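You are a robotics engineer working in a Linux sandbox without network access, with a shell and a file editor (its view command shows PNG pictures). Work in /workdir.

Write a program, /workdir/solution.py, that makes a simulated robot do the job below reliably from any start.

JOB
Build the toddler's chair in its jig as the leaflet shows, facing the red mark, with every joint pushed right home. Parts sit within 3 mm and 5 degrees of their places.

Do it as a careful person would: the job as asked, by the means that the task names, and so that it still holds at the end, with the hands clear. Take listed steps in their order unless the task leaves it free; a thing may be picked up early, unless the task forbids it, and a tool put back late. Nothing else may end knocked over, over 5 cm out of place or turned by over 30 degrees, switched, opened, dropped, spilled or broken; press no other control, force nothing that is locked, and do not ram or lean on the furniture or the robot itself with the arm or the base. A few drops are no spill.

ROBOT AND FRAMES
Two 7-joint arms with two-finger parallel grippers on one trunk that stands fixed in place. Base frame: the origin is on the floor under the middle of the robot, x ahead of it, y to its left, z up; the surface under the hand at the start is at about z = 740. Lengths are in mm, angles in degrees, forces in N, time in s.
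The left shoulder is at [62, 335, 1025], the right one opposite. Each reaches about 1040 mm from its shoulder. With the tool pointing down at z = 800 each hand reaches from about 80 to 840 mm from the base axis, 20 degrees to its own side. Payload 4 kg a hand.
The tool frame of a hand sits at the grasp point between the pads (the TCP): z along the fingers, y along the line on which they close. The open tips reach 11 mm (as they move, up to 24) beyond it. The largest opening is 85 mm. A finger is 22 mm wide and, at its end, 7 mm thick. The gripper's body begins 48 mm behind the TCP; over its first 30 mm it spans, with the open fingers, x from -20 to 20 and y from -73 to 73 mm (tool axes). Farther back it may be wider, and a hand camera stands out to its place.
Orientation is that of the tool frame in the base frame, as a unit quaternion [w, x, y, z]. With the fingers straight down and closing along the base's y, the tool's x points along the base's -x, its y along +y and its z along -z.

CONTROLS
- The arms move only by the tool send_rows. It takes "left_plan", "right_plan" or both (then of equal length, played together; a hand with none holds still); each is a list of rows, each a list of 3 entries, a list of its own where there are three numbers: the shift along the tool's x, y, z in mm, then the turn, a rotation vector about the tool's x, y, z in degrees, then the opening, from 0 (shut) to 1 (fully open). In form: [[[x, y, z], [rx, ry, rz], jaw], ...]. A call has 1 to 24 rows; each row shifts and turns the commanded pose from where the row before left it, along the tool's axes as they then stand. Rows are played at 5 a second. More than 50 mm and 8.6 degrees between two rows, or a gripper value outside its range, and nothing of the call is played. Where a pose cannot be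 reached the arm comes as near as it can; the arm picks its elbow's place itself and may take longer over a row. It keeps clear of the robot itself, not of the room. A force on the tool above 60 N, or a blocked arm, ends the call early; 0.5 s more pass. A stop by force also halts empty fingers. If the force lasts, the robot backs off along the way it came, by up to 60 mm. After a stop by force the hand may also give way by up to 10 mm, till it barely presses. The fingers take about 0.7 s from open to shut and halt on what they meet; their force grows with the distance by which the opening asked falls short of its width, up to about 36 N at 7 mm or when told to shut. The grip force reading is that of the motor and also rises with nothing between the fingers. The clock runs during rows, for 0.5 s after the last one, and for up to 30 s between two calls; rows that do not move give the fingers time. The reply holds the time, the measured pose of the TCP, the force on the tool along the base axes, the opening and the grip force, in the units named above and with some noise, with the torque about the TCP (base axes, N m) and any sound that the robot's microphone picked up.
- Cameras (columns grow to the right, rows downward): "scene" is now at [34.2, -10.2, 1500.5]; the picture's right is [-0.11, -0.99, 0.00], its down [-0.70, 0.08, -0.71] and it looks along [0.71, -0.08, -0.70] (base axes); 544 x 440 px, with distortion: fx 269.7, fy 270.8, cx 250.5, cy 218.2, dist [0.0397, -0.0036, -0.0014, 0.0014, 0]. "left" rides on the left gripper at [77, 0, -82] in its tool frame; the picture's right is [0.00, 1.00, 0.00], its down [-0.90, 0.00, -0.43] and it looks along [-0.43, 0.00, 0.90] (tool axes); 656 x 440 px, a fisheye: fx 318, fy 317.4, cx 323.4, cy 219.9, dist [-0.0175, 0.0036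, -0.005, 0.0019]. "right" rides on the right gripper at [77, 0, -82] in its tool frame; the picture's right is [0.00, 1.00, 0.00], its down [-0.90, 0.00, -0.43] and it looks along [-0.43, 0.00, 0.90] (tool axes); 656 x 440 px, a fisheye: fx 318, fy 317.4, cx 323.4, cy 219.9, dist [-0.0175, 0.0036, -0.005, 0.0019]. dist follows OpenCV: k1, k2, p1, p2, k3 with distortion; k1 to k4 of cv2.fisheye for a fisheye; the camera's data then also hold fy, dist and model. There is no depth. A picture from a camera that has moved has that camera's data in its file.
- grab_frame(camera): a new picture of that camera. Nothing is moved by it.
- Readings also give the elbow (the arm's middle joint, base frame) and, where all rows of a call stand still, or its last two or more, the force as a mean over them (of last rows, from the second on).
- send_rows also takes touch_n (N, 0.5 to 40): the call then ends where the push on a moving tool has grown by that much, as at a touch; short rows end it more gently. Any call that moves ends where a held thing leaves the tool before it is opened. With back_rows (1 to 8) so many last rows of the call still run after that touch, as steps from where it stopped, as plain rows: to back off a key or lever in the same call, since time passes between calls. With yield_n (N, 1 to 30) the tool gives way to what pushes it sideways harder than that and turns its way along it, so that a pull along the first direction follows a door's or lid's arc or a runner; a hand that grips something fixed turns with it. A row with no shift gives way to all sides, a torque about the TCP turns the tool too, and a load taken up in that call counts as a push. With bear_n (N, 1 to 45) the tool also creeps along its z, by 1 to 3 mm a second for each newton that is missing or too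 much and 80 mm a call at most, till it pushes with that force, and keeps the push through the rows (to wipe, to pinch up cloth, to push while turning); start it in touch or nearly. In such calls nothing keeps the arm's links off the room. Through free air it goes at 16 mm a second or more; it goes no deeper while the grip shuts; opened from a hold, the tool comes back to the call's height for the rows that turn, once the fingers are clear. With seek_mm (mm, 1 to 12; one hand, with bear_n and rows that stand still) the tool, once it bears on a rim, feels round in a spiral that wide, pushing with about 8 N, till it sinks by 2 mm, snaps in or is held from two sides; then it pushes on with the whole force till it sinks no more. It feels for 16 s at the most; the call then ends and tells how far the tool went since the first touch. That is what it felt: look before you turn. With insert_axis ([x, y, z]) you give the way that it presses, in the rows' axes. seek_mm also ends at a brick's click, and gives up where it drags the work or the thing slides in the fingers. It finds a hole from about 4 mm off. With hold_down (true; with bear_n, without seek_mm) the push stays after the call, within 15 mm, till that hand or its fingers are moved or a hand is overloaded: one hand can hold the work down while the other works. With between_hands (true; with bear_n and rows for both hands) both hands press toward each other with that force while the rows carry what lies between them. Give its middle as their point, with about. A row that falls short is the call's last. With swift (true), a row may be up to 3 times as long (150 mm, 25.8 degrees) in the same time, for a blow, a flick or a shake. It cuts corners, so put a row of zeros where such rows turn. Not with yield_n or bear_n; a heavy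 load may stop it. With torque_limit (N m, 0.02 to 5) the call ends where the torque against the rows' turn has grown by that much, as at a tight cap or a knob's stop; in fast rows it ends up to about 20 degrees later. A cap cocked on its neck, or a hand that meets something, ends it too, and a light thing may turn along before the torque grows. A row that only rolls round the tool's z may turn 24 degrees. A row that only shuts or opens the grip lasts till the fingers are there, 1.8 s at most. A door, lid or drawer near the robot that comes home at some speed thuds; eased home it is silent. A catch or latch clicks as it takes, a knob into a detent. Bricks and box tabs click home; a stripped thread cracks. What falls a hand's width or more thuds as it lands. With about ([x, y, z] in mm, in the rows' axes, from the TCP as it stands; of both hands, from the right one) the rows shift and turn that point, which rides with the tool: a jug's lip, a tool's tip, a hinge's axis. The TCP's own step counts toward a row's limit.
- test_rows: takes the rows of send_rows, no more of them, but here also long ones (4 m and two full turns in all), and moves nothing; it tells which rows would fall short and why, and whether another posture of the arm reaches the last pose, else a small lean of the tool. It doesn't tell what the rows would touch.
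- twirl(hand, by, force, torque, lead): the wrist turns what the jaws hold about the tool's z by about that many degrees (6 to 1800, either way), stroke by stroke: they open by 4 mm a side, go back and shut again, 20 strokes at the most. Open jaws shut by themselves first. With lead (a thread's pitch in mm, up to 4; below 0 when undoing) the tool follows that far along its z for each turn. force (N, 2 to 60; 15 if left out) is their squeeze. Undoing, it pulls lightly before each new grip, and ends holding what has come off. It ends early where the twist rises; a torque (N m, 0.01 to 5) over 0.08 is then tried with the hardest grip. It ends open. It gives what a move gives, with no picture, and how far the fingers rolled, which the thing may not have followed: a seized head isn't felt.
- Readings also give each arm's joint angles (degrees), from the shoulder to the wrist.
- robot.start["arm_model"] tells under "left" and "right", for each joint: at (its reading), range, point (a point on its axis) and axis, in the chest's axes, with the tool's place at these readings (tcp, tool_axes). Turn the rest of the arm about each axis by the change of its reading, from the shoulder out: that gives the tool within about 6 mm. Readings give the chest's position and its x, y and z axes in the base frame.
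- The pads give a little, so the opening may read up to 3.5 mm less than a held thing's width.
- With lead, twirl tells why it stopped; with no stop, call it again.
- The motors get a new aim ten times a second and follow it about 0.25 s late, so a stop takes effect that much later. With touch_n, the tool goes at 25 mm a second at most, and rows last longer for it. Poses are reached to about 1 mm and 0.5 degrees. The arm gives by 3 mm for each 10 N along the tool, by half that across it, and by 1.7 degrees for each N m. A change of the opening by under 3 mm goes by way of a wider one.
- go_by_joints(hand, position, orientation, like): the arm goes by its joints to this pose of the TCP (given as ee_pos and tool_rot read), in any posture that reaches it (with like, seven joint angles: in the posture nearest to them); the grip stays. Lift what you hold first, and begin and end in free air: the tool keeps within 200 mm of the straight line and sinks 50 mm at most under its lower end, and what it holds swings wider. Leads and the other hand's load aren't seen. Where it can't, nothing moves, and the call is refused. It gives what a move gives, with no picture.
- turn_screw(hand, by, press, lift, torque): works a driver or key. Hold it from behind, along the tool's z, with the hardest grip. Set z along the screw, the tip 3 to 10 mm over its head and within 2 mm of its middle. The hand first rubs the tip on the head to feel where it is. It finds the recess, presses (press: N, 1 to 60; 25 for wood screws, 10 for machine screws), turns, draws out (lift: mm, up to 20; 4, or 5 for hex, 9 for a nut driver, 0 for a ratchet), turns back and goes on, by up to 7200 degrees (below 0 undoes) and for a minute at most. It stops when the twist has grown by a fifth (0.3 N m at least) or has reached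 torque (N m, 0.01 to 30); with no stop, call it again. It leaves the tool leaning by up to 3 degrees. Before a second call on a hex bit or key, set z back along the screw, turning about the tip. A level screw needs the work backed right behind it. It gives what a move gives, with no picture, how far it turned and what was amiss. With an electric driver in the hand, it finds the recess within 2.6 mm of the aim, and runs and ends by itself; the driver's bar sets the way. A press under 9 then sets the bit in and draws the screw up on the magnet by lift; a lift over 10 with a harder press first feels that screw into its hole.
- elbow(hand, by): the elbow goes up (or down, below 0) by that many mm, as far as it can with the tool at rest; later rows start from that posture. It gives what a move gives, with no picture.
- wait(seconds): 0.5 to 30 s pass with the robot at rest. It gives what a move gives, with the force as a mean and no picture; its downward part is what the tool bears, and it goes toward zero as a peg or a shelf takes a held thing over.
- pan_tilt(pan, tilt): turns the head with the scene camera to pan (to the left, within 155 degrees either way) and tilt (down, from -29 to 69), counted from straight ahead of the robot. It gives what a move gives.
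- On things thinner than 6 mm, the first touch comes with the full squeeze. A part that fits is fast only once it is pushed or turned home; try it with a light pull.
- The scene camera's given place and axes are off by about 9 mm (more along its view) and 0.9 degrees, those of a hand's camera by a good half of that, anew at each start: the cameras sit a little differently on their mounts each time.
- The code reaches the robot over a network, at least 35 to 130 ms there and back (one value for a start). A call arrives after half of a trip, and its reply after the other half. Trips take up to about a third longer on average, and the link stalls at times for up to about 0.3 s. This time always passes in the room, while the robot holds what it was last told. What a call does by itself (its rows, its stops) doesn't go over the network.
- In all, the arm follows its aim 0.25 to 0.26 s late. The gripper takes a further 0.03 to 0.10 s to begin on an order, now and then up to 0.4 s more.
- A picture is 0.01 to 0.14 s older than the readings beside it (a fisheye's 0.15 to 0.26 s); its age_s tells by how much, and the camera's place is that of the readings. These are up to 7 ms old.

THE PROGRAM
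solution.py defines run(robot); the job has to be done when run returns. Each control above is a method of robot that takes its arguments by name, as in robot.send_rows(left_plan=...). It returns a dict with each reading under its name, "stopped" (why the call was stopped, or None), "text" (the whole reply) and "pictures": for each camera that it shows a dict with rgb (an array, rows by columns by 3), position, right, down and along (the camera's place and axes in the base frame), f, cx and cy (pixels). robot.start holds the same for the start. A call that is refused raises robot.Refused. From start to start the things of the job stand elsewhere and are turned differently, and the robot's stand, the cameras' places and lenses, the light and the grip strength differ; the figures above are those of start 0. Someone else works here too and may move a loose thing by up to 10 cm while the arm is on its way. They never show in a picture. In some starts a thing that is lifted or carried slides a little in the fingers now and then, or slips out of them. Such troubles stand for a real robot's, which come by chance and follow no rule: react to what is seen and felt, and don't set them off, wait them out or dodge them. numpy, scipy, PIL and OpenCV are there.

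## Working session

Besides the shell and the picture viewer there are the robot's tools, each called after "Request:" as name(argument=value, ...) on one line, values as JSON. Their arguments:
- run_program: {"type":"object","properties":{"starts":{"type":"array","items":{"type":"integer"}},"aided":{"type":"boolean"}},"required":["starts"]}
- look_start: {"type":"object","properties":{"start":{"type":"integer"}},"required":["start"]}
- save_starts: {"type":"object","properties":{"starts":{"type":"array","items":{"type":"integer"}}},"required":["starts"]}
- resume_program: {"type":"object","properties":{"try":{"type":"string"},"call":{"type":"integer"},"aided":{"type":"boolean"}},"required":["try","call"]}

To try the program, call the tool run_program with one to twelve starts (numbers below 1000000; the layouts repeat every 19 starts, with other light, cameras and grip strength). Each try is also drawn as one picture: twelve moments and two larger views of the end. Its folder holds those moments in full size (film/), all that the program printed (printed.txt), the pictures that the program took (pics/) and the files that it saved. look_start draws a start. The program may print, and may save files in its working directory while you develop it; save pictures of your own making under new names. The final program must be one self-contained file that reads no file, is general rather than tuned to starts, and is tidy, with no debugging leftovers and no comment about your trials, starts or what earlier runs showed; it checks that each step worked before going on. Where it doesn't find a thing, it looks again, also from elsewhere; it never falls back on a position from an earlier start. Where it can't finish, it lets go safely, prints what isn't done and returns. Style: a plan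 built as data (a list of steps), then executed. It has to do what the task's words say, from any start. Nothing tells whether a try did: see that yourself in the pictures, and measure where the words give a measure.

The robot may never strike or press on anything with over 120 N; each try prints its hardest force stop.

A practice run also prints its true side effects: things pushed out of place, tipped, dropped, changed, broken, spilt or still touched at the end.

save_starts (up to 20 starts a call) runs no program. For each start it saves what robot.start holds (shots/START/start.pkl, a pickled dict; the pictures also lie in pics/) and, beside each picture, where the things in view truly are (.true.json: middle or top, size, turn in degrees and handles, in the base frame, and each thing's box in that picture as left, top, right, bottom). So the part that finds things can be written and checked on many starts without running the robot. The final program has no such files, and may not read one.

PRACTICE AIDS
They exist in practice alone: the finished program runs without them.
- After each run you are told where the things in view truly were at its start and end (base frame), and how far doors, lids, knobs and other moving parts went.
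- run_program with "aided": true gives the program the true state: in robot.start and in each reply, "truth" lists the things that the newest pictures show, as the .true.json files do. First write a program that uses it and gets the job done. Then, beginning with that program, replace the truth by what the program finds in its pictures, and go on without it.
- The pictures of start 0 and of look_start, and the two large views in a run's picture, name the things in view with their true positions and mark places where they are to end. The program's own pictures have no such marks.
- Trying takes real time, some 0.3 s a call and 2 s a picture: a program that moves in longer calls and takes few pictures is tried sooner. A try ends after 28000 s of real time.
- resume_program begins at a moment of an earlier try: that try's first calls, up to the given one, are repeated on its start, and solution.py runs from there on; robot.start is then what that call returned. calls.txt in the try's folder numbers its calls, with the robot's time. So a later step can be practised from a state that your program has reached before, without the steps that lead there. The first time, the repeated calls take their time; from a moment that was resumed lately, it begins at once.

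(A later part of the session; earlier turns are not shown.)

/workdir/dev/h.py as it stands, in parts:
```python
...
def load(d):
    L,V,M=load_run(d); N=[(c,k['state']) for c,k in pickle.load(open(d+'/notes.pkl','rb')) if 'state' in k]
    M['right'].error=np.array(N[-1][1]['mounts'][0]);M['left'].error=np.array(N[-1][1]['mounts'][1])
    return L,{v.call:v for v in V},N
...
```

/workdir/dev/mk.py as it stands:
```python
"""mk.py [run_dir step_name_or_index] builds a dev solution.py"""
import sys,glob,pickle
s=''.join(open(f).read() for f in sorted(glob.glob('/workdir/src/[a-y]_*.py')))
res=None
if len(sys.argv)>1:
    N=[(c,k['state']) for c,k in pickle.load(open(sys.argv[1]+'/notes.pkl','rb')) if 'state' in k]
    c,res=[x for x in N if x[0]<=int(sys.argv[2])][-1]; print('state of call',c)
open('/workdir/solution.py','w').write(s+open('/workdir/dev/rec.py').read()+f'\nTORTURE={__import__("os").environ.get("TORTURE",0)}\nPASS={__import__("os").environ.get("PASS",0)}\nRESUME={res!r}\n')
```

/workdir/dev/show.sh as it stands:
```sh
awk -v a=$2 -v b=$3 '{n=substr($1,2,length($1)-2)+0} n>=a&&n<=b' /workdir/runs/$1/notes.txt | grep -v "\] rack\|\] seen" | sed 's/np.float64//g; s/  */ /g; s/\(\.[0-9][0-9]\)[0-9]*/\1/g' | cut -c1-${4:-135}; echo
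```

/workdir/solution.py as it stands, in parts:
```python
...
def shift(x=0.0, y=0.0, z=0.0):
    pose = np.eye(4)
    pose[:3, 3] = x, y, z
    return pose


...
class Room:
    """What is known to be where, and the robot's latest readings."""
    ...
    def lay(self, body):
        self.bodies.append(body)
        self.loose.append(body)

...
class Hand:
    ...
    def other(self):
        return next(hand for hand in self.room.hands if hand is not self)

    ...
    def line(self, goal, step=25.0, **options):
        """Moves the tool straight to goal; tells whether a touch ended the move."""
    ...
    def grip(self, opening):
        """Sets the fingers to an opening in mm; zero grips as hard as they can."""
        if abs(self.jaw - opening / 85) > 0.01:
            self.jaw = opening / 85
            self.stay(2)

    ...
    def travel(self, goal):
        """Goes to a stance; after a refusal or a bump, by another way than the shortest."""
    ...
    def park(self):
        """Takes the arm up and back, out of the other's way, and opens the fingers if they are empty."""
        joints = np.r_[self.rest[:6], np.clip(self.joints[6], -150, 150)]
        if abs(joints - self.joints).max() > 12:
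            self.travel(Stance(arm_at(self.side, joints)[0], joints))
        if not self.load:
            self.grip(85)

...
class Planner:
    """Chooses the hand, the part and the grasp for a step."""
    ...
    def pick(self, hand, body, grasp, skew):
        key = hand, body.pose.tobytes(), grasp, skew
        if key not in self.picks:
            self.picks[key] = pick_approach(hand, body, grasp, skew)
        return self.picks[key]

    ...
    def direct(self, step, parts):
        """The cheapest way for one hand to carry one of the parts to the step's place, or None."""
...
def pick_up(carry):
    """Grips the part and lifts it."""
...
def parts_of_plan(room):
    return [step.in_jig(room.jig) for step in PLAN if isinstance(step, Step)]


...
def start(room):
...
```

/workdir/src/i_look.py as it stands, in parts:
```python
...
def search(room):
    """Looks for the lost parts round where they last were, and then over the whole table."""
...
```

Request:
run_program(starts=[52,53,54,55,56,57], aided=true)

```text
start 52: the program ran to its end; ended at 2172 s after 1024 calls; force stops 0; side effects: none; picture: runs/033_start52/film.png
truly, at the start (base frame, mm): slotted leg middle [508.0, -199.0, 805.0], turned 96.0 degrees; slotted leg middle [605.0, -539.0, 805.0], turned -156.0 degrees; slotted leg middle [518.0, -536.0, 805.0], turned -94.0 degrees; slotted leg middle [503.0, -334.0, 805.0], turned 138.0 degrees; plain rail middle [573.0, -278.0, 757.0], turned -84.0 degrees; plain rail middle [655.0, -233.0, 757.0], turned -89.0 degrees; pinned rail middle [837.0, -66.0, 765.0], turned -85.0 degrees; pinned rail middle [711.0, -275.0, 765.0], turned -77.0 degrees; seat board middle [501.0, 379.0, 748.0], turned -91.0 degrees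; seat board middle [593.0, 354.0, 748.0], turned -87.0 degrees; seat board middle [686.0, 305.0, 748.0], turned -97.0 degrees; seat board middle [782.0, 315.0, 748.0], turned -89.0 degrees; square peg middle [552.0, -424.0, 793.0], turned -86.0 degrees; square peg middle [607.0, -420.0, 793.0], turned -86.0 degrees; grooved post middle [681.0, -415.0, 844.0], turned -86.0 degrees; grooved post middle [746.0, -410.0, 844.0], turned 94.0 degrees
truly, at the end (base frame, mm): slotted leg middle [725.0, 100.0, 823.0], turned -180.0 degrees; slotted leg middle [535.0, 100.0, 823.0], turned -90.0 degrees; slotted leg middle [535.0, -90.0, 823.0], turned 0.0 degrees; slotted leg middle [725.0, -90.0, 823.0], turned 90.0 degrees; plain rail middle [535.0, 5.0, 871.0], turned -90.0 degrees; pinned rail middle [630.0, -90.0, 879.0], turned 0.0 degrees; pinned rail middle [630.0, 100.0, 879.0], turned 0.0 degrees; seat board middle [725.0, 6.0, 896.0], turned -90.0 degrees; seat board middle [599.0, 5.0, 896.0], turned -90.0 degrees; seat board middle [662.0, 5.0, 896.0], turned -90.0 degrees; seat board middle [535.0, 4.0, 896.0], turned -90.0 degrees; square peg middle [536.0, 100.0, 881.0], turned 0.0 degrees; square peg middle [536.0, -90.0, 881.0], turned -91.0 degrees; grooved post middle [725.0, 100.0, 956.0], turned -90.0 degrees; grooved post middle [725.0, -90.0, 956.0], turned 90.0 degrees; ladder slat middle [725.0, 5.0, 1019.0], turned -90.0 degrees
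[112] TROUBLE front left leg: the leg slipped out of the fingers 
[219] TROUBLE front rail: the plain rail slipped out of the fingers 
[236] TROUBLE front rail: the parts do not lie as they were last seen 
[309] TROUBLE right rail: the pinned rail slipped out of the fingers 
[448] TROUBLE right rail: the pinned rail slipped out of the fingers 
[543] TROUBLE front middle board: the board slipped out of the fingers 
[674] TROUBLE right peg: the peg slipped out of the fingers 
[792] TROUBLE lowest slat: the parts do not lie as they were last seen 
[851] TROUBLE middle slat: the slat has slid too far in the fingers 
[960] TROUBLE top rail: the top rail slipped out of the fingers 
The chair is built.

start 53: the program ran to its end; ended at 1819 s after 877 calls; force stops 0; side effects: tc board1 was dropped, not set down; tc board2 was dropped, not set down; tc crest was dropped, not set down; tc rail1 was dropped, not set down; tc side1 was dropped, not set down; tc leg3 was dropped, not set down; picture: runs/033_start53/film.png
truly, at the start (base frame, mm): slotted leg middle [417.0, -96.0, 805.0], turned 30.0 degrees; slotted leg middle [436.0, -439.0, 805.0], turned 75.0 degrees; slotted leg middle [445.0, -584.0, 805.0], turned -88.0 degrees; slotted leg middle [683.0, -579.0, 805.0], turned 178.0 degrees; plain rail middle [675.0, -297.0, 757.0], turned -80.0 degrees; plain rail middle [573.0, -319.0, 757.0], turned -64.0 degrees; pinned rail middle [839.0, -156.0, 765.0], turned -26.0 degrees; pinned rail middle [879.0, -518.0, 765.0], turned 57.0 degrees; seat board middle [448.0, 350.0, 748.0], turned -80.0 degrees; seat board middle [550.0, 253.0, 748.0], turned -87.0 degrees; seat board middle [644.0, 265.0, 748.0], turned -87.0 degrees; seat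 board middle [726.0, 262.0, 748.0], turned -88.0 degrees; square peg middle [540.0, -471.0, 793.0], turned -86.0 degrees; square peg middle [594.0, -468.0, 793.0], turned -86.0 degrees; grooved post middle [669.0, -463.0, 844.0], turned -86.0 degrees; grooved post middle [734.0, -458.0, 844.0], turned 94.0 degrees
truly, at the end (base frame, mm): slotted leg middle [675.0, 50.0, 823.0], turned 180.0 degrees; slotted leg middle [675.0, -140.0, 823.0], turned 90.0 degrees; slotted leg middle [485.0, 50.0, 823.0], turned -90.0 degrees; slotted leg middle [485.0, -140.0, 823.0], turned 0.0 degrees; plain rail middle [485.0, -45.0, 871.0], turned -90.0 degrees; pinned rail middle [580.0, 50.0, 879.0], turned -180.0 degrees; pinned rail middle [580.0, -140.0, 879.0], turned -180.0 degrees; seat board middle [485.0, -45.0, 896.0], turned -90.0 degrees; seat board middle [675.0, -44.0, 896.0], turned -90.0 degrees; seat board middle [611.0, -45.0, 896.0], turned -90.0 degrees; seat board middle [548.0, -45.0, 896.0], turned -90.0 degrees; square peg middle [485.0, 50.0, 881.0], turned 0.0 degrees; square peg middle [485.0, -140.0, 881.0], turned -1.0 degrees; grooved post middle [675.0, 50.0, 956.0], turned -90.0 degrees; grooved post middle [675.0, -140.0, 956.0], turned 90.0 degrees; ladder slat middle [676.0, -45.0, 1019.0], turned 90.0 degrees
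[113] TROUBLE front left leg: the leg slipped out of the fingers 
[186] TROUBLE back rail: the plain rail slipped out of the fingers 
[264] TROUBLE left rail: the pinned rail slipped out of the fingers 
[356] TROUBLE rear middle board: the board slipped out of the fingers 
[435] TROUBLE back board: the board slipped out of the fingers 
[688] TROUBLE highest slat: the slat slipped out of the fingers 
[746] TROUBLE top rail: the top rail slipped out of the fingers 
[838] TROUBLE top rail: the top rail is not where it was put 
The chair is built.

start 54: the program ran to its end; ended at 1345 s after 674 calls; force stops 0; side effects: none; picture: runs/033_start54/film.png
truly, at the start (base frame, mm): slotted leg middle [465.0, -417.0, 805.0], turned 126.0 degrees; slotted leg middle [386.0, -283.0, 805.0], turned 119.0 degrees; slotted leg middle [380.0, -395.0, 805.0], turned -110.0 degrees; slotted leg middle [413.0, -525.0, 805.0], turned 44.0 degrees; plain rail middle [730.0, -514.0, 757.0], turned 2.0 degrees; plain rail middle [491.0, -279.0, 757.0], turned -123.0 degrees; pinned rail middle [797.0, -87.0, 765.0], turned -56.0 degrees; pinned rail middle [584.0, -247.0, 765.0], turned -95.0 degrees; seat board middle [392.0, 309.0, 748.0], turned -92.0 degrees; seat board middle [473.0, 314.0, 748.0], turned -92.0 degrees; seat board middle [593.0, 315.0, 748.0], turned -90.0 degrees; seat board middle [675.0, 317.0, 748.0], turned -87.0 degrees; square peg middle [567.0, -427.0, 793.0], turned -89.0 degrees; square peg middle [622.0, -425.0, 793.0], turned -89.0 degrees; grooved post middle [697.0, -423.0, 844.0], turned -89.0 degrees; grooved post middle [762.0, -422.0, 844.0], turned 91.0 degrees
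truly, at the end (base frame, mm): slotted leg middle [625.0, 100.0, 823.0], turned 180.0 degrees; slotted leg middle [625.0, -90.0, 823.0], turned 90.0 degrees; slotted leg middle [435.0, 100.0, 823.0], turned -90.0 degrees; slotted leg middle [435.0, -90.0, 823.0], turned 0.0 degrees; plain rail middle [435.0, 5.0, 871.0], turned -90.0 degrees; pinned rail middle [530.0, -90.0, 879.0], turned 0.0 degrees; pinned rail middle [530.0, 100.0, 879.0], turned 0.0 degrees; seat board middle [625.0, 5.0, 896.0], turned -90.0 degrees; seat board middle [498.0, 5.0, 896.0], turned -90.0 degrees; seat board middle [562.0, 5.0, 896.0], turned -90.0 degrees; seat board middle [435.0, 5.0, 896.0], turned -90.0 degrees; square peg middle [435.0, 100.0, 881.0], turned 0.0 degrees; square peg middle [435.0, -90.0, 881.0], turned 180.0 degrees; grooved post middle [625.0, 100.0, 956.0], turned -90.0 degrees; grooved post middle [625.0, -90.0, 956.0], turned 90.0 degrees; ladder slat middle [625.0, 5.0, 980.0], turned -90.0 degrees
[388] TROUBLE right peg: the peg slipped out of the fingers 
[498] TROUBLE lowest slat: the slat slipped out of the fingers 
[586] TROUBLE highest slat: the fingers did not get hold of the slat 
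The chair is built.

start 55: the program ran to its end; ended at 1236 s after 639 calls; force stops 0; side effects: none; picture: runs/033_start55/film.png
truly, at the start (base frame, mm): slotted leg middle [372.0, -192.0, 805.0], turned 61.0 degrees; slotted leg middle [479.0, -513.0, 805.0], turned -28.0 degrees; slotted leg middle [399.0, -315.0, 805.0], turned 148.0 degrees; slotted leg middle [402.0, -488.0, 805.0], turned 167.0 degrees; plain rail middle [486.0, -245.0, 757.0], turned -71.0 degrees; plain rail middle [737.0, -114.0, 757.0], turned -160.0 degrees; pinned rail middle [569.0, -268.0, 765.0], turned -101.0 degrees; pinned rail middle [631.0, -275.0, 765.0], turned -90.0 degrees; seat board middle [410.0, 332.0, 748.0], turned -89.0 degrees; seat board middle [493.0, 305.0, 748.0], turned -90.0 degrees; seat board middle [587.0, 325.0, 748.0], turned 92.0 degrees; seat board middle [673.0, 302.0, 748.0], turned -89.0 degrees; square peg middle [576.0, -506.0, 793.0], turned -62.0 degrees; square peg middle [624.0, -479.0, 793.0], turned -62.0 degrees; grooved post middle [690.0, -444.0, 844.0], turned -62.0 degrees; grooved post middle [747.0, -413.0, 844.0], turned 118.0 degrees
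truly, at the end (base frame, mm): slotted leg middle [625.0, -90.0, 823.0], turned 90.0 degrees; slotted leg middle [435.0, -90.0, 823.0], turned 0.0 degrees; slotted leg middle [435.0, 100.0, 823.0], turned -90.0 degrees; slotted leg middle [625.0, 100.0, 823.0], turned -180.0 degrees; plain rail middle [435.0, 5.0, 871.0], turned -90.0 degrees; pinned rail middle [530.0, -90.0, 879.0], turned 0.0 degrees; pinned rail middle [530.0, 100.0, 879.0], turned 0.0 degrees; seat board middle [625.0, 6.0, 896.0], turned -90.0 degrees; seat board middle [499.0, 5.0, 896.0], turned -90.0 degrees; seat board middle [562.0, 5.0, 896.0], turned 90.0 degrees; seat board middle [436.0, 5.0, 896.0], turned -90.0 degrees; square peg middle [435.0, 100.0, 881.0], turned -2.0 degrees; square peg middle [435.0, -90.0, 881.0], turned 0.0 degrees; grooved post middle [625.0, 100.0, 956.0], turned -90.0 degrees; grooved post middle [625.0, -90.0, 956.0], turned 90.0 degrees; ladder slat middle [625.0, 5.0, 980.0], turned -90.0 degrees
[390] TROUBLE right peg: the peg slipped out of the fingers 
[463] TROUBLE right post: the parts do not lie as they were last seen 
[499] TROUBLE lowest slat: the slat slipped out of the fingers 
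The chair is built.

start 56: the program ran to its end; ended at 1888 s after 910 calls; force stops 0; side effects: none; picture: runs/033_start56/film.png
truly, at the start (base frame, mm): slotted leg middle [406.0, -218.0, 805.0], turned 76.0 degrees; slotted leg middle [404.0, -283.0, 805.0], turned -151.0 degrees; slotted leg middle [403.0, -357.0, 805.0], turned -97.0 degrees; slotted leg middle [447.0, -428.0, 805.0], turned 2.0 degrees; plain rail middle [469.0, -286.0, 757.0], turned -81.0 degrees; plain rail middle [525.0, -252.0, 757.0], turned -94.0 degrees; pinned rail middle [588.0, -233.0, 765.0], turned -74.0 degrees; pinned rail middle [910.0, -251.0, 765.0], turned -161.0 degrees; seat board middle [389.0, 335.0, 748.0], turned -90.0 degrees; seat board middle [485.0, 290.0, 748.0], turned -86.0 degrees; seat board middle [585.0, 349.0, 748.0], turned -96.0 degrees; seat board middle [676.0, 285.0, 748.0], turned -90.0 degrees; square peg middle [531.0, -449.0, 793.0], turned -83.0 degrees; square peg middle [585.0, -442.0, 793.0], turned -83.0 degrees; grooved post middle [660.0, -434.0, 844.0], turned -83.0 degrees; grooved post middle [724.0, -426.0, 844.0], turned 97.0 degrees
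truly, at the end (base frame, mm): slotted leg middle [625.0, 100.0, 823.0], turned 180.0 degrees; slotted leg middle [625.0, -90.0, 823.0], turned 90.0 degrees; slotted leg middle [435.0, 100.0, 823.0], turned -90.0 degrees; slotted leg middle [435.0, -90.0, 823.0], turned 0.0 degrees; plain rail middle [435.0, 5.0, 871.0], turned -90.0 degrees; pinned rail middle [530.0, 100.0, 879.0], turned 0.0 degrees; pinned rail middle [530.0, -90.0, 879.0], turned -180.0 degrees; seat board middle [625.0, 6.0, 896.0], turned -90.0 degrees; seat board middle [498.0, 5.0, 896.0], turned -90.0 degrees; seat board middle [561.0, 5.0, 896.0], turned -90.0 degrees; seat board middle [435.0, 5.0, 896.0], turned -90.0 degrees; square peg middle [435.0, 100.0, 881.0], turned -90.0 degrees; square peg middle [435.0, -90.0, 881.0], turned -180.0 degrees; grooved post middle [625.0, 100.0, 956.0], turned -90.0 degrees; grooved post middle [625.0, -90.0, 956.0], turned 90.0 degrees; ladder slat middle [625.0, 5.0, 980.0], turned -90.0 degrees
[85] TROUBLE back right leg: the leg slipped out of the fingers 
[151] TROUBLE front right leg: the parts do not lie as they were last seen 
[177] TROUBLE front right leg: the parts do not lie as they were last seen 
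[244] TROUBLE back rail: the plain rail slipped out of the fingers 
[287] TROUBLE front rail: the plain rail slipped out of the fingers 
[519] TROUBLE left peg: the peg slipped out of the fingers 
[545] TROUBLE left peg: the peg slipped out of the fingers 
[699] TROUBLE lowest slat: the slat slipped out of the fingers 
[852] TROUBLE top rail: the top rail slipped out of the fingers 
The chair is built.

start 57: the program ran to its end; ended at 1419 s after 698 calls; force stops 0; side effects: none; picture: runs/033_start57/film.png
truly, at the start (base frame, mm): slotted leg middle [433.0, -223.0, 805.0], turned -44.0 degrees; slotted leg middle [459.0, -314.0, 805.0], turned 180.0 degrees; slotted leg middle [461.0, -416.0, 805.0], turned -139.0 degrees; slotted leg middle [581.0, -570.0, 805.0], turned -89.0 degrees; plain rail middle [520.0, -289.0, 757.0], turned 91.0 degrees; plain rail middle [575.0, -325.0, 757.0], turned -93.0 degrees; pinned rail middle [856.0, -79.0, 765.0], turned 13.0 degrees; pinned rail middle [634.0, -318.0, 765.0], turned -100.0 degrees; seat board middle [454.0, 283.0, 748.0], turned -87.0 degrees; seat board middle [539.0, 269.0, 748.0], turned -90.0 degrees; seat board middle [623.0, 260.0, 748.0], turned -88.0 degrees; seat board middle [728.0, 226.0, 748.0], turned -90.0 degrees; square peg middle [595.0, -482.0, 793.0], turned -83.0 degrees; square peg middle [650.0, -476.0, 793.0], turned -83.0 degrees; grooved post middle [724.0, -466.0, 844.0], turned -83.0 degrees; grooved post middle [788.0, -458.0, 844.0], turned 97.0 degrees
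truly, at the end (base frame, mm): slotted leg middle [485.0, 50.0, 823.0], turned -90.0 degrees; slotted leg middle [675.0, -140.0, 823.0], turned 90.0 degrees; slotted leg middle [675.0, 50.0, 823.0], turned -180.0 degrees; slotted leg middle [485.0, -140.0, 823.0], turned 0.0 degrees; plain rail middle [485.0, -45.0, 871.0], turned -90.0 degrees; pinned rail middle [581.0, -140.0, 879.0], turned 0.0 degrees; pinned rail middle [580.0, 50.0, 879.0], turned 0.0 degrees; seat board middle [548.0, -45.0, 896.0], turned -90.0 degrees; seat board middle [612.0, -45.0, 896.0], turned -90.0 degrees; seat board middle [675.0, -45.0, 896.0], turned -90.0 degrees; seat board middle [485.0, -45.0, 896.0], turned -90.0 degrees; square peg middle [486.0, 50.0, 881.0], turned 0.0 degrees; square peg middle [485.0, -140.0, 881.0], turned 0.0 degrees; grooved post middle [675.0, 50.0, 956.0], turned -90.0 degrees; grooved post middle [675.0, -140.0, 956.0], turned 90.0 degrees; ladder slat middle [675.0, -46.0, 941.0], turned -90.0 degrees
[280] TROUBLE rear middle board: the fingers did not get hold of the board 
[489] TROUBLE right post: the post slipped out of the fingers 
The chair is built.
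```

```bash
cd /workdir; ls runs/033_start53; grep -h "let fall" runs/033_start53/notes.txt; sh dev/show.sh 033_start53 560 880 120 | grep -v "held"; grep -h HEARD runs/02[6-9]*/notes.txt runs/03*/notes.txt | cut -d' ' -f2- | sort | uniq -c
```

```text
calls.txt
film
film.png
log.pkl
notes.pkl
notes.txt
pics
printed.txt
solution.py
[113] let fall leg [ 566.8 -103.9  957.6]
[186] let fall plain rail [ 691.3 -144.3  944.9]
[264] let fall pinned rail [592.9  43.9 949.5]
[356] let fall board [554.2 251.9 913.2]
[435] let fall board [624.  215.9 974.2]
[688] let fall slat [ 545.8 -295.1 1005. ]
[746] let fall top rail [761.5 357.5 932.6]
[569] in True [ 1.4 0.5 0.1 0.1 -0.2 0. ] 0.0 (0, 0)
[575] placed [ 0.4 -5. 4.9 -2. 0.5 1.1] [0.45, 0.56] true [ 1. 0.5 -0.3] tilt 0
[579] placed [ 0.8 0.6 -0.1 -0. -0. 0.1] [0.64, 0.69] true [ 1. 0.5 -0.3] tilt 0
[579] == right post [ 733.7 -458.8 844.5] r s8/7 r0,0 g0 e0
[597] in True [ 0. 0.6 0.5 -0.2 -0.4 -0.2] 0.0 (0, 0)
[603] placed [-0.2 0.5 -0. -0. -0. -0.1] [0.53, 0.55] true [ 0.2 0.5 -0.3] tilt 0
[603] == shove [ 819.9 -320. 752. ] r s35/35 r0,0[-120. -3.2 -0. ]
[611] slid [-120. -3.2 -0. ] [-2.5 0.7 -0.4 -0.2 -0.1 0.2] [0. 0.8 0.9]
[615] == lowest slat [ 747.7 -320.5 767.4] r s22/22 r0,0 g2 e32
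[635] in True [ 0.4 0.3 31.5 -0. -0.1 0.1] 31.6 (0, 0)
[641] placed [ 0.4 0. 0. 0. 0. -0.1] [0.7, 0.65] 
[644] pushed True 10 [ 0.7 0.9 -0.7]
[645] == middle slat [ 703.7 -322. 767.3] r s22/22 r0,0 g2 e0
[668] in True [ 0.2 -0. 0.4 0.1 0. 0. ] 0.0 (0, 0)
[674] placed [-1.8 -1.7 -0.4 -5.4 4.6 -1.1] [0.59, 0.71] 
[677] placed [ 0.7 0.2 0. -0. 0. -0.2] [0.62, 0.7] 
[677] == highest slat [ 659.7 -323.6 767.3] r s22/22 r0,0 g0 e0
[688] let fall slat [ 545.8 -295.1 1005. ]
[688] TROUBLE highest slat: the slat slipped out of the fingers 
[688] == search slat [ 545.8 -295.1 761.3]
[702] FOUND slat [ 534.4 -295.6 744. ] [-11.4 -0.5 -17.3] lean 90 [0.81, 562.71] 
[702] == highest slat [ 534.4 -295.6 744. ] r s0/90 r0,0 g0 e6
[721] in True [ 0.1 -0.2 6.2 0.1 0.1 0.2] 5.6 (0, 0)
[728] placed [-0. -0.5 -0.1 0. -0. 0. ] [0.72, 0.82] 
[732] pushed True 10 [ 0. -1.3 -0.3]
[733] == top rail [795.9 346. 766. ] l s38/38 r5,0 g2 e0
[746] let fall top rail [761.5 357.5 932.6]
[746] TROUBLE top rail: the top rail slipped out of the fingers 
[746] == search top rail [761.5 357.5 767.2]
[760] FOUND top rail [811.6 362.7 752. ] [ 50.1 5.2 -15.2] lean 90 [0.78, 776.8] 
[760] == top rail [811.6 362.7 752. ] l s23/90 r0,-25 g0 e10
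[788] in False [-0.2 -0.1 16.2 0. 0.2 0.1] 10.0 (0, 0)
[793] in False [-0.1 1.1 15.6 0.2 0.2 0.2] 10.0 (1.2, 0)
[798] in False [ 0.2 -1.5 15.6 0.2 0.2 0.2] 10.0 (-1.2, 0)
[804] in False [-0.8 -0.3 15.8 0.1 0.3 0.2] 10.0 (0, 1.2)
[809] in False [ 1.4 -0.4 15.6 0.1 0.3 0.2] 10.0 (0, -1.2)
[824] in True [ 0.1 -0.4 8.7 0.1 -0. 0.2] 9.0 (0, 0)
[831] placed [ 0.2 -0.3 0.1 0. -0. 0.1] [0.1, 0.44] 
[835] placed [-6.7 -1. 4.6 -3.8 7.3 -3.1] [0.28, 0.41] 
[838] placed [ 0.8 0.6 0.1 -0. -0. 0.1] [0.36, 0.37] 
[838] TROUBLE top rail: the top rail is not where it was put 
[838] == search top rail [ 674.9 -45.5 1064.8]
[851] FOUND top rail [ 675.6 -44.6 1065.3] [0.7 0.9 0.5] lean 0 [0.65, 572.41] 
[851] == shove [ 703.8 -323. 752. ] r s55/55 r0,0[115.2 3.2 -0. ]
[861] slid [115.2 3.2 -0. ] [ 2.3 0.7 0.4 -0.2 0.2 0. ] [-0.4 -0.7 0.7]
[875] final [('le', 0.44, 6.5), ('le', 0.56, 10.41), ('le', 0.51, 19.12), ('le', 0.04, 1.84), ('pl', 0.0, 0.0), ('pl', 0
```

```bash
cd /workdir; for d in runs/02[2-9]* runs/03[13]*; do echo $d slips $(( $(grep -c "TROUBLE.*slipped" $d/notes.txt) - $(grep -c "let fall" $d/notes.txt) )) early $(grep "in True" $d/notes.txt | sed 's/.*\] \([0-9.-]*\) (.*/\1/' | awk '$1>16{printf "%d ", $1}'); done; python - <<'E'
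import pickle,glob,collections
c=collections.Counter()
for d in sorted(glob.glob('/workdir/runs/02[67]*')+glob.glob('/workdir/runs/033*')):
    L=pickle.load(open(d+'/log.pkl','rb'))
    print(d[-11:],[(i,str(r['heard'])[:30]) for i,(n,kw,r) in enumerate(L) if r.get('heard')])
E
```

```text
runs/022_start1 slips 2 early 0 0 0 0 0 0 0 0 0 0 0 0 0 0
runs/022_start10 slips 0 early
runs/022_start14 slips 2 early 0 0 0 0 0 0 0 0 0 0 0 0 0
runs/022_start2 slips 0 early 0 0 0 0 0 0 0 0 0 0 0 0 0 0 0
runs/022_start4 slips 0 early 0 0 0 0 0 0 0 0 0 0 0 0 0 0 0
runs/022_start5 slips 0 early 0 0 0 0 0 0 0 0 0 0 0 0
runs/022_start6 slips 3 early 0 0 0 0 0 0 0 0 0 0 0 0 0 0
runs/022_start7 slips 0 early
runs/022_start8 slips 0 early 0 0 0 0 0 0 0 0 0 0 0 0 0 0 0 0 0 0 0 0
runs/022_start9 slips 2 early 0 0 0 0 0 0 0 0 0 0 0 0 0 0 0 0 0 0
runs/023_start10 slips 0 early 0 0 0 0 0 0 0 0 0 0 0
runs/023_start11 slips 0 early 0 0 0 0 0 0
runs/023_start12 slips 0 early 0 0 0
runs/023_start13 slips 1 early 0 0 0 0 0 0 0 0 0 0 0
runs/023_start15 slips 0 early 0 0 0 0 0 0 0 0 0
runs/023_start7 slips 0 early 0 0 0 0 0 0grep: runs/024_start0/notes.txt: No such file or directory
grep: runs/024_start0/notes.txt: No such file or directory
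bash: -  : arithmetic syntax error: operand expected (error token is "-  ")
```

```bash
cd /workdir; python - <<'E'
import pickle,glob,collections,re
for d in sorted(glob.glob('/workdir/runs/02[6789]*')+glob.glob('/workdir/runs/03[123]*')):
    L=pickle.load(open(d+'/log.pkl','rb')); t=open(d+'/notes.txt').read()
    e=[round(float(x)) for x in re.findall(r'in True \[.*\] ([-\d.]+) \(',t)]
    print(d[-11:],'nat',len(re.findall('TROUBLE.*slipped',t))-t.count('let fall'),'tort',t.count('let fall'),[x for x in e if x>16],[(i,str(r['heard'])[:12]) for i,(n,kw,r) in enumerate(L) if r.get('heard') and not re.search(rf'\[({i}|{i+1}|{i-1})\] TROUBLE',t)])
E
```

```text
/026_start5 nat 0 tort 0 [32] []
/026_start8 nat 0 tort 0 [] []
027_start19 nat 0 tort 0 [20, 32] []
027_start20 nat 0 tort 0 [44] []
027_start22 nat 1 tort 0 [70, 32] []
027_start26 nat 0 tort 0 [32] []
027_start28 nat 0 tort 0 [20] []
027_start29 nat 0 tort 0 [32] []
028_start21 nat 0 tort 4 [20] [(743, 'thud, thud, ')]
028_start23 nat 1 tort 8 [20] []
028_start30 nat 0 tort 8 [] []
028_start31 nat 0 tort 3 [] []
028_start35 nat 0 tort 8 [] [(598, 'thud'), (687, 'thud')]
028_start36 nat 0 tort 5 [] []
029_start40 nat 2 tort 9 [20] []
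029_start41 nat 1 tort 4 [20, 20] []
029_start42 nat 2 tort 10 [20] []
029_start43 nat 0 tort 2 [32] []
029_start44 nat 0 tort 7 [20, 32] []
029_start45 nat 1 tort 7 [23, 25] []
031_start46 nat 0 tort 2 [] []
031_start47 nat 0 tort 3 [] []
031_start48 nat 0 tort 7 [20, 32] []
031_start49 nat 0 tort 3 [20, 44] []
031_start50 nat 0 tort 5 [20, 32] []
031_start51 nat 0 tort 1 [] []
032_start46 nat 0 tort 0 [38] []
033_start52 nat 1 tort 6 [26, 70, 32] []
033_start53 nat 0 tort 7 [32] []
033_start54 nat 0 tort 2 [] []
033_start55 nat 0 tort 2 [20] []
033_start56 nat 0 tort 7 [20] []
033_start57 nat 0 tort 1 [20, 32] []
```

```bash
cd /workdir; head -3 runs/033_start53/notes.txt | cut -c1-100; python dev/mk.py runs/033_start53 60; cat >> solution.py <<'E'
def _run(robot):
    room = Room(robot); start(room)
    steps = parts_of_plan(room)
    bodies = [b for b in room.loose if b.kind == 'board'] + [b for b in room.loose if b.kind == 'plain rail']
    for body, h in zip(bodies, (15, 25, 35, 48, 65, 90)):
        step = [s for s in steps if s.kind == body.kind][0]
        carry = Planner(room).direct(step, [body]); hand = carry.hand
        hand.other.park(); hand.travel(carry.pick.lookout); pick_up(carry)
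        hand.line(shift(z=h) @ carry.pick.tool); hand.load = None; hand.grip(carry.pick.opening)
        print(body.kind, body.middle, h, room.readings.get('heard'))
        room.lay(body)
        hand.line(shift(z=30) @ hand.aim)
E
```

```text
[48] survey 17 23 [579.9 -45.4 739.8] [array([-3.2, -3.1,  7.3, -0.3,  0.1,  0.3]), array([-0.4, -6.
[48] == back left leg [416.8 -96.5 805. ] l s0/0 r0,0 g0 e0
[52] seen [ 0.6  0.7 -0.  -0.  -0.   0.3] [0.6, 235.7]
state of call 48
```

Request:
resume_program(try="033_start53", call=48)

```text
start 53: the program ran to its end; ended at 221 s after 53 calls; force stops 0; side effects: none; picture: runs/034_start53/film.png
truly, at the start (base frame, mm): slotted leg middle [417.0, -96.0, 805.0], turned 30.0 degrees; slotted leg middle [436.0, -439.0, 805.0], turned 75.0 degrees; slotted leg middle [445.0, -584.0, 805.0], turned -88.0 degrees; slotted leg middle [683.0, -579.0, 805.0], turned 178.0 degrees; plain rail middle [675.0, -297.0, 757.0], turned -80.0 degrees; plain rail middle [573.0, -319.0, 757.0], turned -64.0 degrees; pinned rail middle [839.0, -156.0, 765.0], turned -26.0 degrees; pinned rail middle [879.0, -518.0, 765.0], turned 57.0 degrees; seat board middle [448.0, 350.0, 748.0], turned -80.0 degrees; seat board middle [550.0, 253.0, 748.0], turned -87.0 degrees; seat board middle [644.0, 265.0, 748.0], turned -87.0 degrees; seat board middle [726.0, 262.0, 748.0], turned -88.0 degrees; square peg middle [540.0, -471.0, 793.0], turned -86.0 degrees; square peg middle [594.0, -468.0, 793.0], turned -86.0 degrees; grooved post middle [669.0, -463.0, 844.0], turned -86.0 degrees; grooved post middle [734.0, -458.0, 844.0], turned 94.0 degrees
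truly, at the end (base frame, mm): slotted leg middle [417.0, -96.0, 805.0], turned 30.0 degrees; slotted leg middle [436.0, -439.0, 805.0], turned 75.0 degrees; slotted leg middle [445.0, -584.0, 805.0], turned -88.0 degrees; slotted leg middle [683.0, -579.0, 805.0], turned 178.0 degrees; plain rail middle [673.0, -298.0, 757.0], turned -80.0 degrees; plain rail middle [570.0, -321.0, 757.0], turned -64.0 degrees; pinned rail middle [839.0, -156.0, 765.0], turned -26.0 degrees; seat board middle [449.0, 350.0, 748.0], turned -80.0 degrees; seat board middle [550.0, 253.0, 748.0], turned -87.0 degrees; seat board middle [644.0, 266.0, 748.0], turned -87.0 degrees; seat board middle [728.0, 259.0, 748.0], turned -88.0 degrees; square peg middle [540.0, -471.0, 793.0], turned -86.0 degrees; square peg middle [594.0, -468.0, 793.0], turned -86.0 degrees; grooved post middle [669.0, -463.0, 844.0], turned -86.0 degrees; grooved post middle [734.0, -458.0, 844.0], turned 94.0 degrees; ladder slat middle [775.0, -320.0, 767.0], turned -89.0 degrees
board [725.9 261.2 748. ] 15 None
board [644.2 264.5 748. ] 25 None
board [550.  252.3 748. ] 35 None
board [447.9 349.3 748. ] 48 None
plain rail [ 674.8 -297.5  757. ] 65 None
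plain rail [ 572.6 -320.1  757. ] 90 None
```

```bash
cd /workdir; sh dev/show.sh 033_start52 300 475 120 | grep -v "placed"; sh dev/show.sh 033_start52 835 905 120| grep -v "placed"; sh dev/show.sh 033_start54 570 610 120; sh dev/show.sh 033_start57 265 300 120; sh dev/show.sh 033_start56 140 195 120
```

```text
[309] let fall pinned rail [828.8 -67.8 856.7]
[309] TROUBLE right rail: the pinned rail slipped out of the fingers 
[309] == search pinned rail [828.8 -67.8 766.7]
[323] FOUND pinned rail [868.4 -77.5 749. ] [ 39.7 -9.7 -17.7] lean 90 [0.69, 775.14] true [-0.4 -0.5 -0. ] tilt 90
[323] == drag [868.4 -77.5 749. ] r s40/40 r0,0[ 8.7 49.2 0. ]
[336] == search pinned rail [876.6 -28.5 749. ]
[350] FOUND pinned rail [877.5 -34. 749. ] [ 1. -5.5 0. ] lean 90 [0.7, 772.15] true [-0.5 -0. -0. ] tilt 90
[350] == drag [877.5 -34. 749. ] r s40/40 r0,0[-25. -43.3 0. ]
[364] == search pinned rail [852.3 -77.3 749. ]
[379] FOUND pinned rail [858. -73.3 749. ] [ 5.7 4. -0. ] lean 90 [0.7, 799.34] true [-0. -0.7 -0. ] tilt 90
[379] == drag [858. -73.3 749. ] r s55/55 r0,0[49.2 8.7 0. ]
[393] == search pinned rail [907. -65.1 749. ]
[408] FOUND pinned rail [913.7 -60.7 749. ] [6.7 4.4 0. ] lean 90 [0.72, 796.0] true [-0.7 -0.3 -0. ] tilt 90
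[408] == drag [913.7 -60.7 749. ] r s55/55 r0,0[-50. 0. 0.]
[421] == search pinned rail [863.6 -61.4 749. ]
[435] FOUND pinned rail [866.9 -61.5 749. ] [ 3.3 -0.1 -0. ] lean 90 [0.71, 794.42] true [ 0.1 -0.5 -0. ] tilt 90
[435] == offer [866.9 -61.5 749. ] r s39/52 r10,-25 g7 e89
[443] offer [ 582.5 -321.9 960.3] l s40/7 r0,0 g0 e0
[448] let fall pinned rail [ 786.4 -252.1 899.2]
[448] TROUBLE right rail: the pinned rail slipped out of the fingers 
[448] == search pinned rail [ 786.4 -252.1 852.2]
[462] FOUND pinned rail [ 736.5 -218.9 751.6] [ -49.9 33.3 -100.6] lean 101 [0.68, 701.06] true [ 0.5 -0.1 -1.6] tilt 10
[462] == right rail [ 736.5 -218.9 751.6] r s38/90 r0,-25 g7 e0

[847] held 8.1 [ 0. -1.8 -9.2 -4.2 -0. -0.1] [0.62, 0.73, 0.71, 0.72] 
[851] held 8.1 [ 0.1 -8.8 -5.8 -0.4 0. -0.1] [0.54, 0.55, 0.68, 0.68, 0.68] 
[851] TROUBLE middle slat: the slat has slid too far in the fingers 
[855] held 8.1 [ 0.2 0.1 0.3 0.2 -0. -0. ] [0.75, 0.76, 0.76, 0.75] 
[862] in True [-0. 0.3 0.3 0.1 -0.1 0.1] 0.0 (0, 0)
[864] == middle slat [ 499.9 -265. 759.4] r s45/45 r0,0 g1 e32
[877] held 8.0 [ 0. 0.1 -1.3 0.3 -0. -0.1] [0.69, 0.65, 0.72, 0.72] 
[882] in True [ 0.3 0.7 32.6 0. 0.2 -0.1] 31.9 (0, 0)
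[895] pushed True 20 [ 0.4 0.3 -1.2]
[896] == highest slat [ 656.5 -278.6 767.2] r s45/45 r0,0 g1 e0

[573] placed [-3.2 0.8 -2. 2.7 5.1 0.4] [0.42, 0.58] 
[576] placed [ 0.2 0.3 0.1 -0. -0. 0.1] [0.54, 0.57] 
[576] == highest slat [ 809.6 -267.8 744. ] r s22/90 r0,-25 g0 e8
[584] BAD GRIP the fingers did not get hold of the slat 0.0 [ 0.4 -0.3 0.2 -0. -0.1 -0.1]
[586] TROUBLE highest slat: the fingers did not get hold of the slat 
[586] == search slat [ 809.5 -268.6 744. ]
[600] FOUND slat [ 843.9 -180.3 744. ] [34.4 88.2 0. ] lean 90 [0.83, 576.97] 
[600] == highest slat [ 843.9 -180.3 744. ] r s30/90 r0,-25 g0 e6

[266] in True [ 0. 0.5 0.4 0. -0.2 -0.1] 0.0 (0, 0)
[272] placed [ 0.1 0.3 0. 0. 0. -0. ] [0.71, 0.73] true [ 0.1 -0.2 0.9] tilt 0
[272] == rear middle board [623.2 259.6 748. ] l s0/0 r0,0 g0 e0
[279] BAD GRIP the fingers did not get hold of the board 70.4 [ 1.7 -0.2 9.1 0.1 -0.6 0. ]
[280] TROUBLE rear middle board: the fingers did not get hold of the board 
[280] == search board [623. 260. 748.]
[294] FOUND board [661.6 301. 748. ] [38.5 41.1 0. ] lean 0 [0.73, 949.44] true [-0.6 -1. 0. ] tilt 0
[294] == rear middle board [538.8 269.3 748. ] l s0/0 r0,0 g0 e0

[141] in True [ 0.5 -0. 0.8 0.1 0.3 -0.1] 0.0 (0, 0)
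[147] placed [-0.1 -0.1 -0. 0. -0. 0.1] [0.7, 0.71] true [ 0. -0.2 0.3] tilt 0
[147] == front right leg [ 454.5 -205.9 769.7] r s53/45 r0,0 g0 e0
[151] NOT THERE plain rail [ 457.1 -296.1 759.1] ((0.19), (151.87))
[151] TROUBLE front right leg: the parts do not lie as they were last seen 
[151] == search plain rail [ 457.1 -296.1 759.1]
[168] FOUND plain rail [ 455.8 -297.1 757. ] [-1.3 -1. -2.1] lean 0 [0.73, 534.42] true [-0.8 -0.9 -0. ] tilt 0
[168] == front right leg [ 453.9 -207. 769.7] r s53/45 r0,0 g0 e0
[174] DOUBT leg 90 1
[177] DOUBT leg 270 1
[177] TROUBLE front right leg: the parts do not lie as they were last seen 
[177] == front right leg [ 453.5 -207.2 769.8] r s53/45 r0,0 g0 e0
[191] held 37.9 [ 0.1 -2.8 0.9 -1.7 0.1 -0.1] [0.67, 0.66, 0.68, 0.68] true [ 0.3 0.7 -1.1] tilt 1
```

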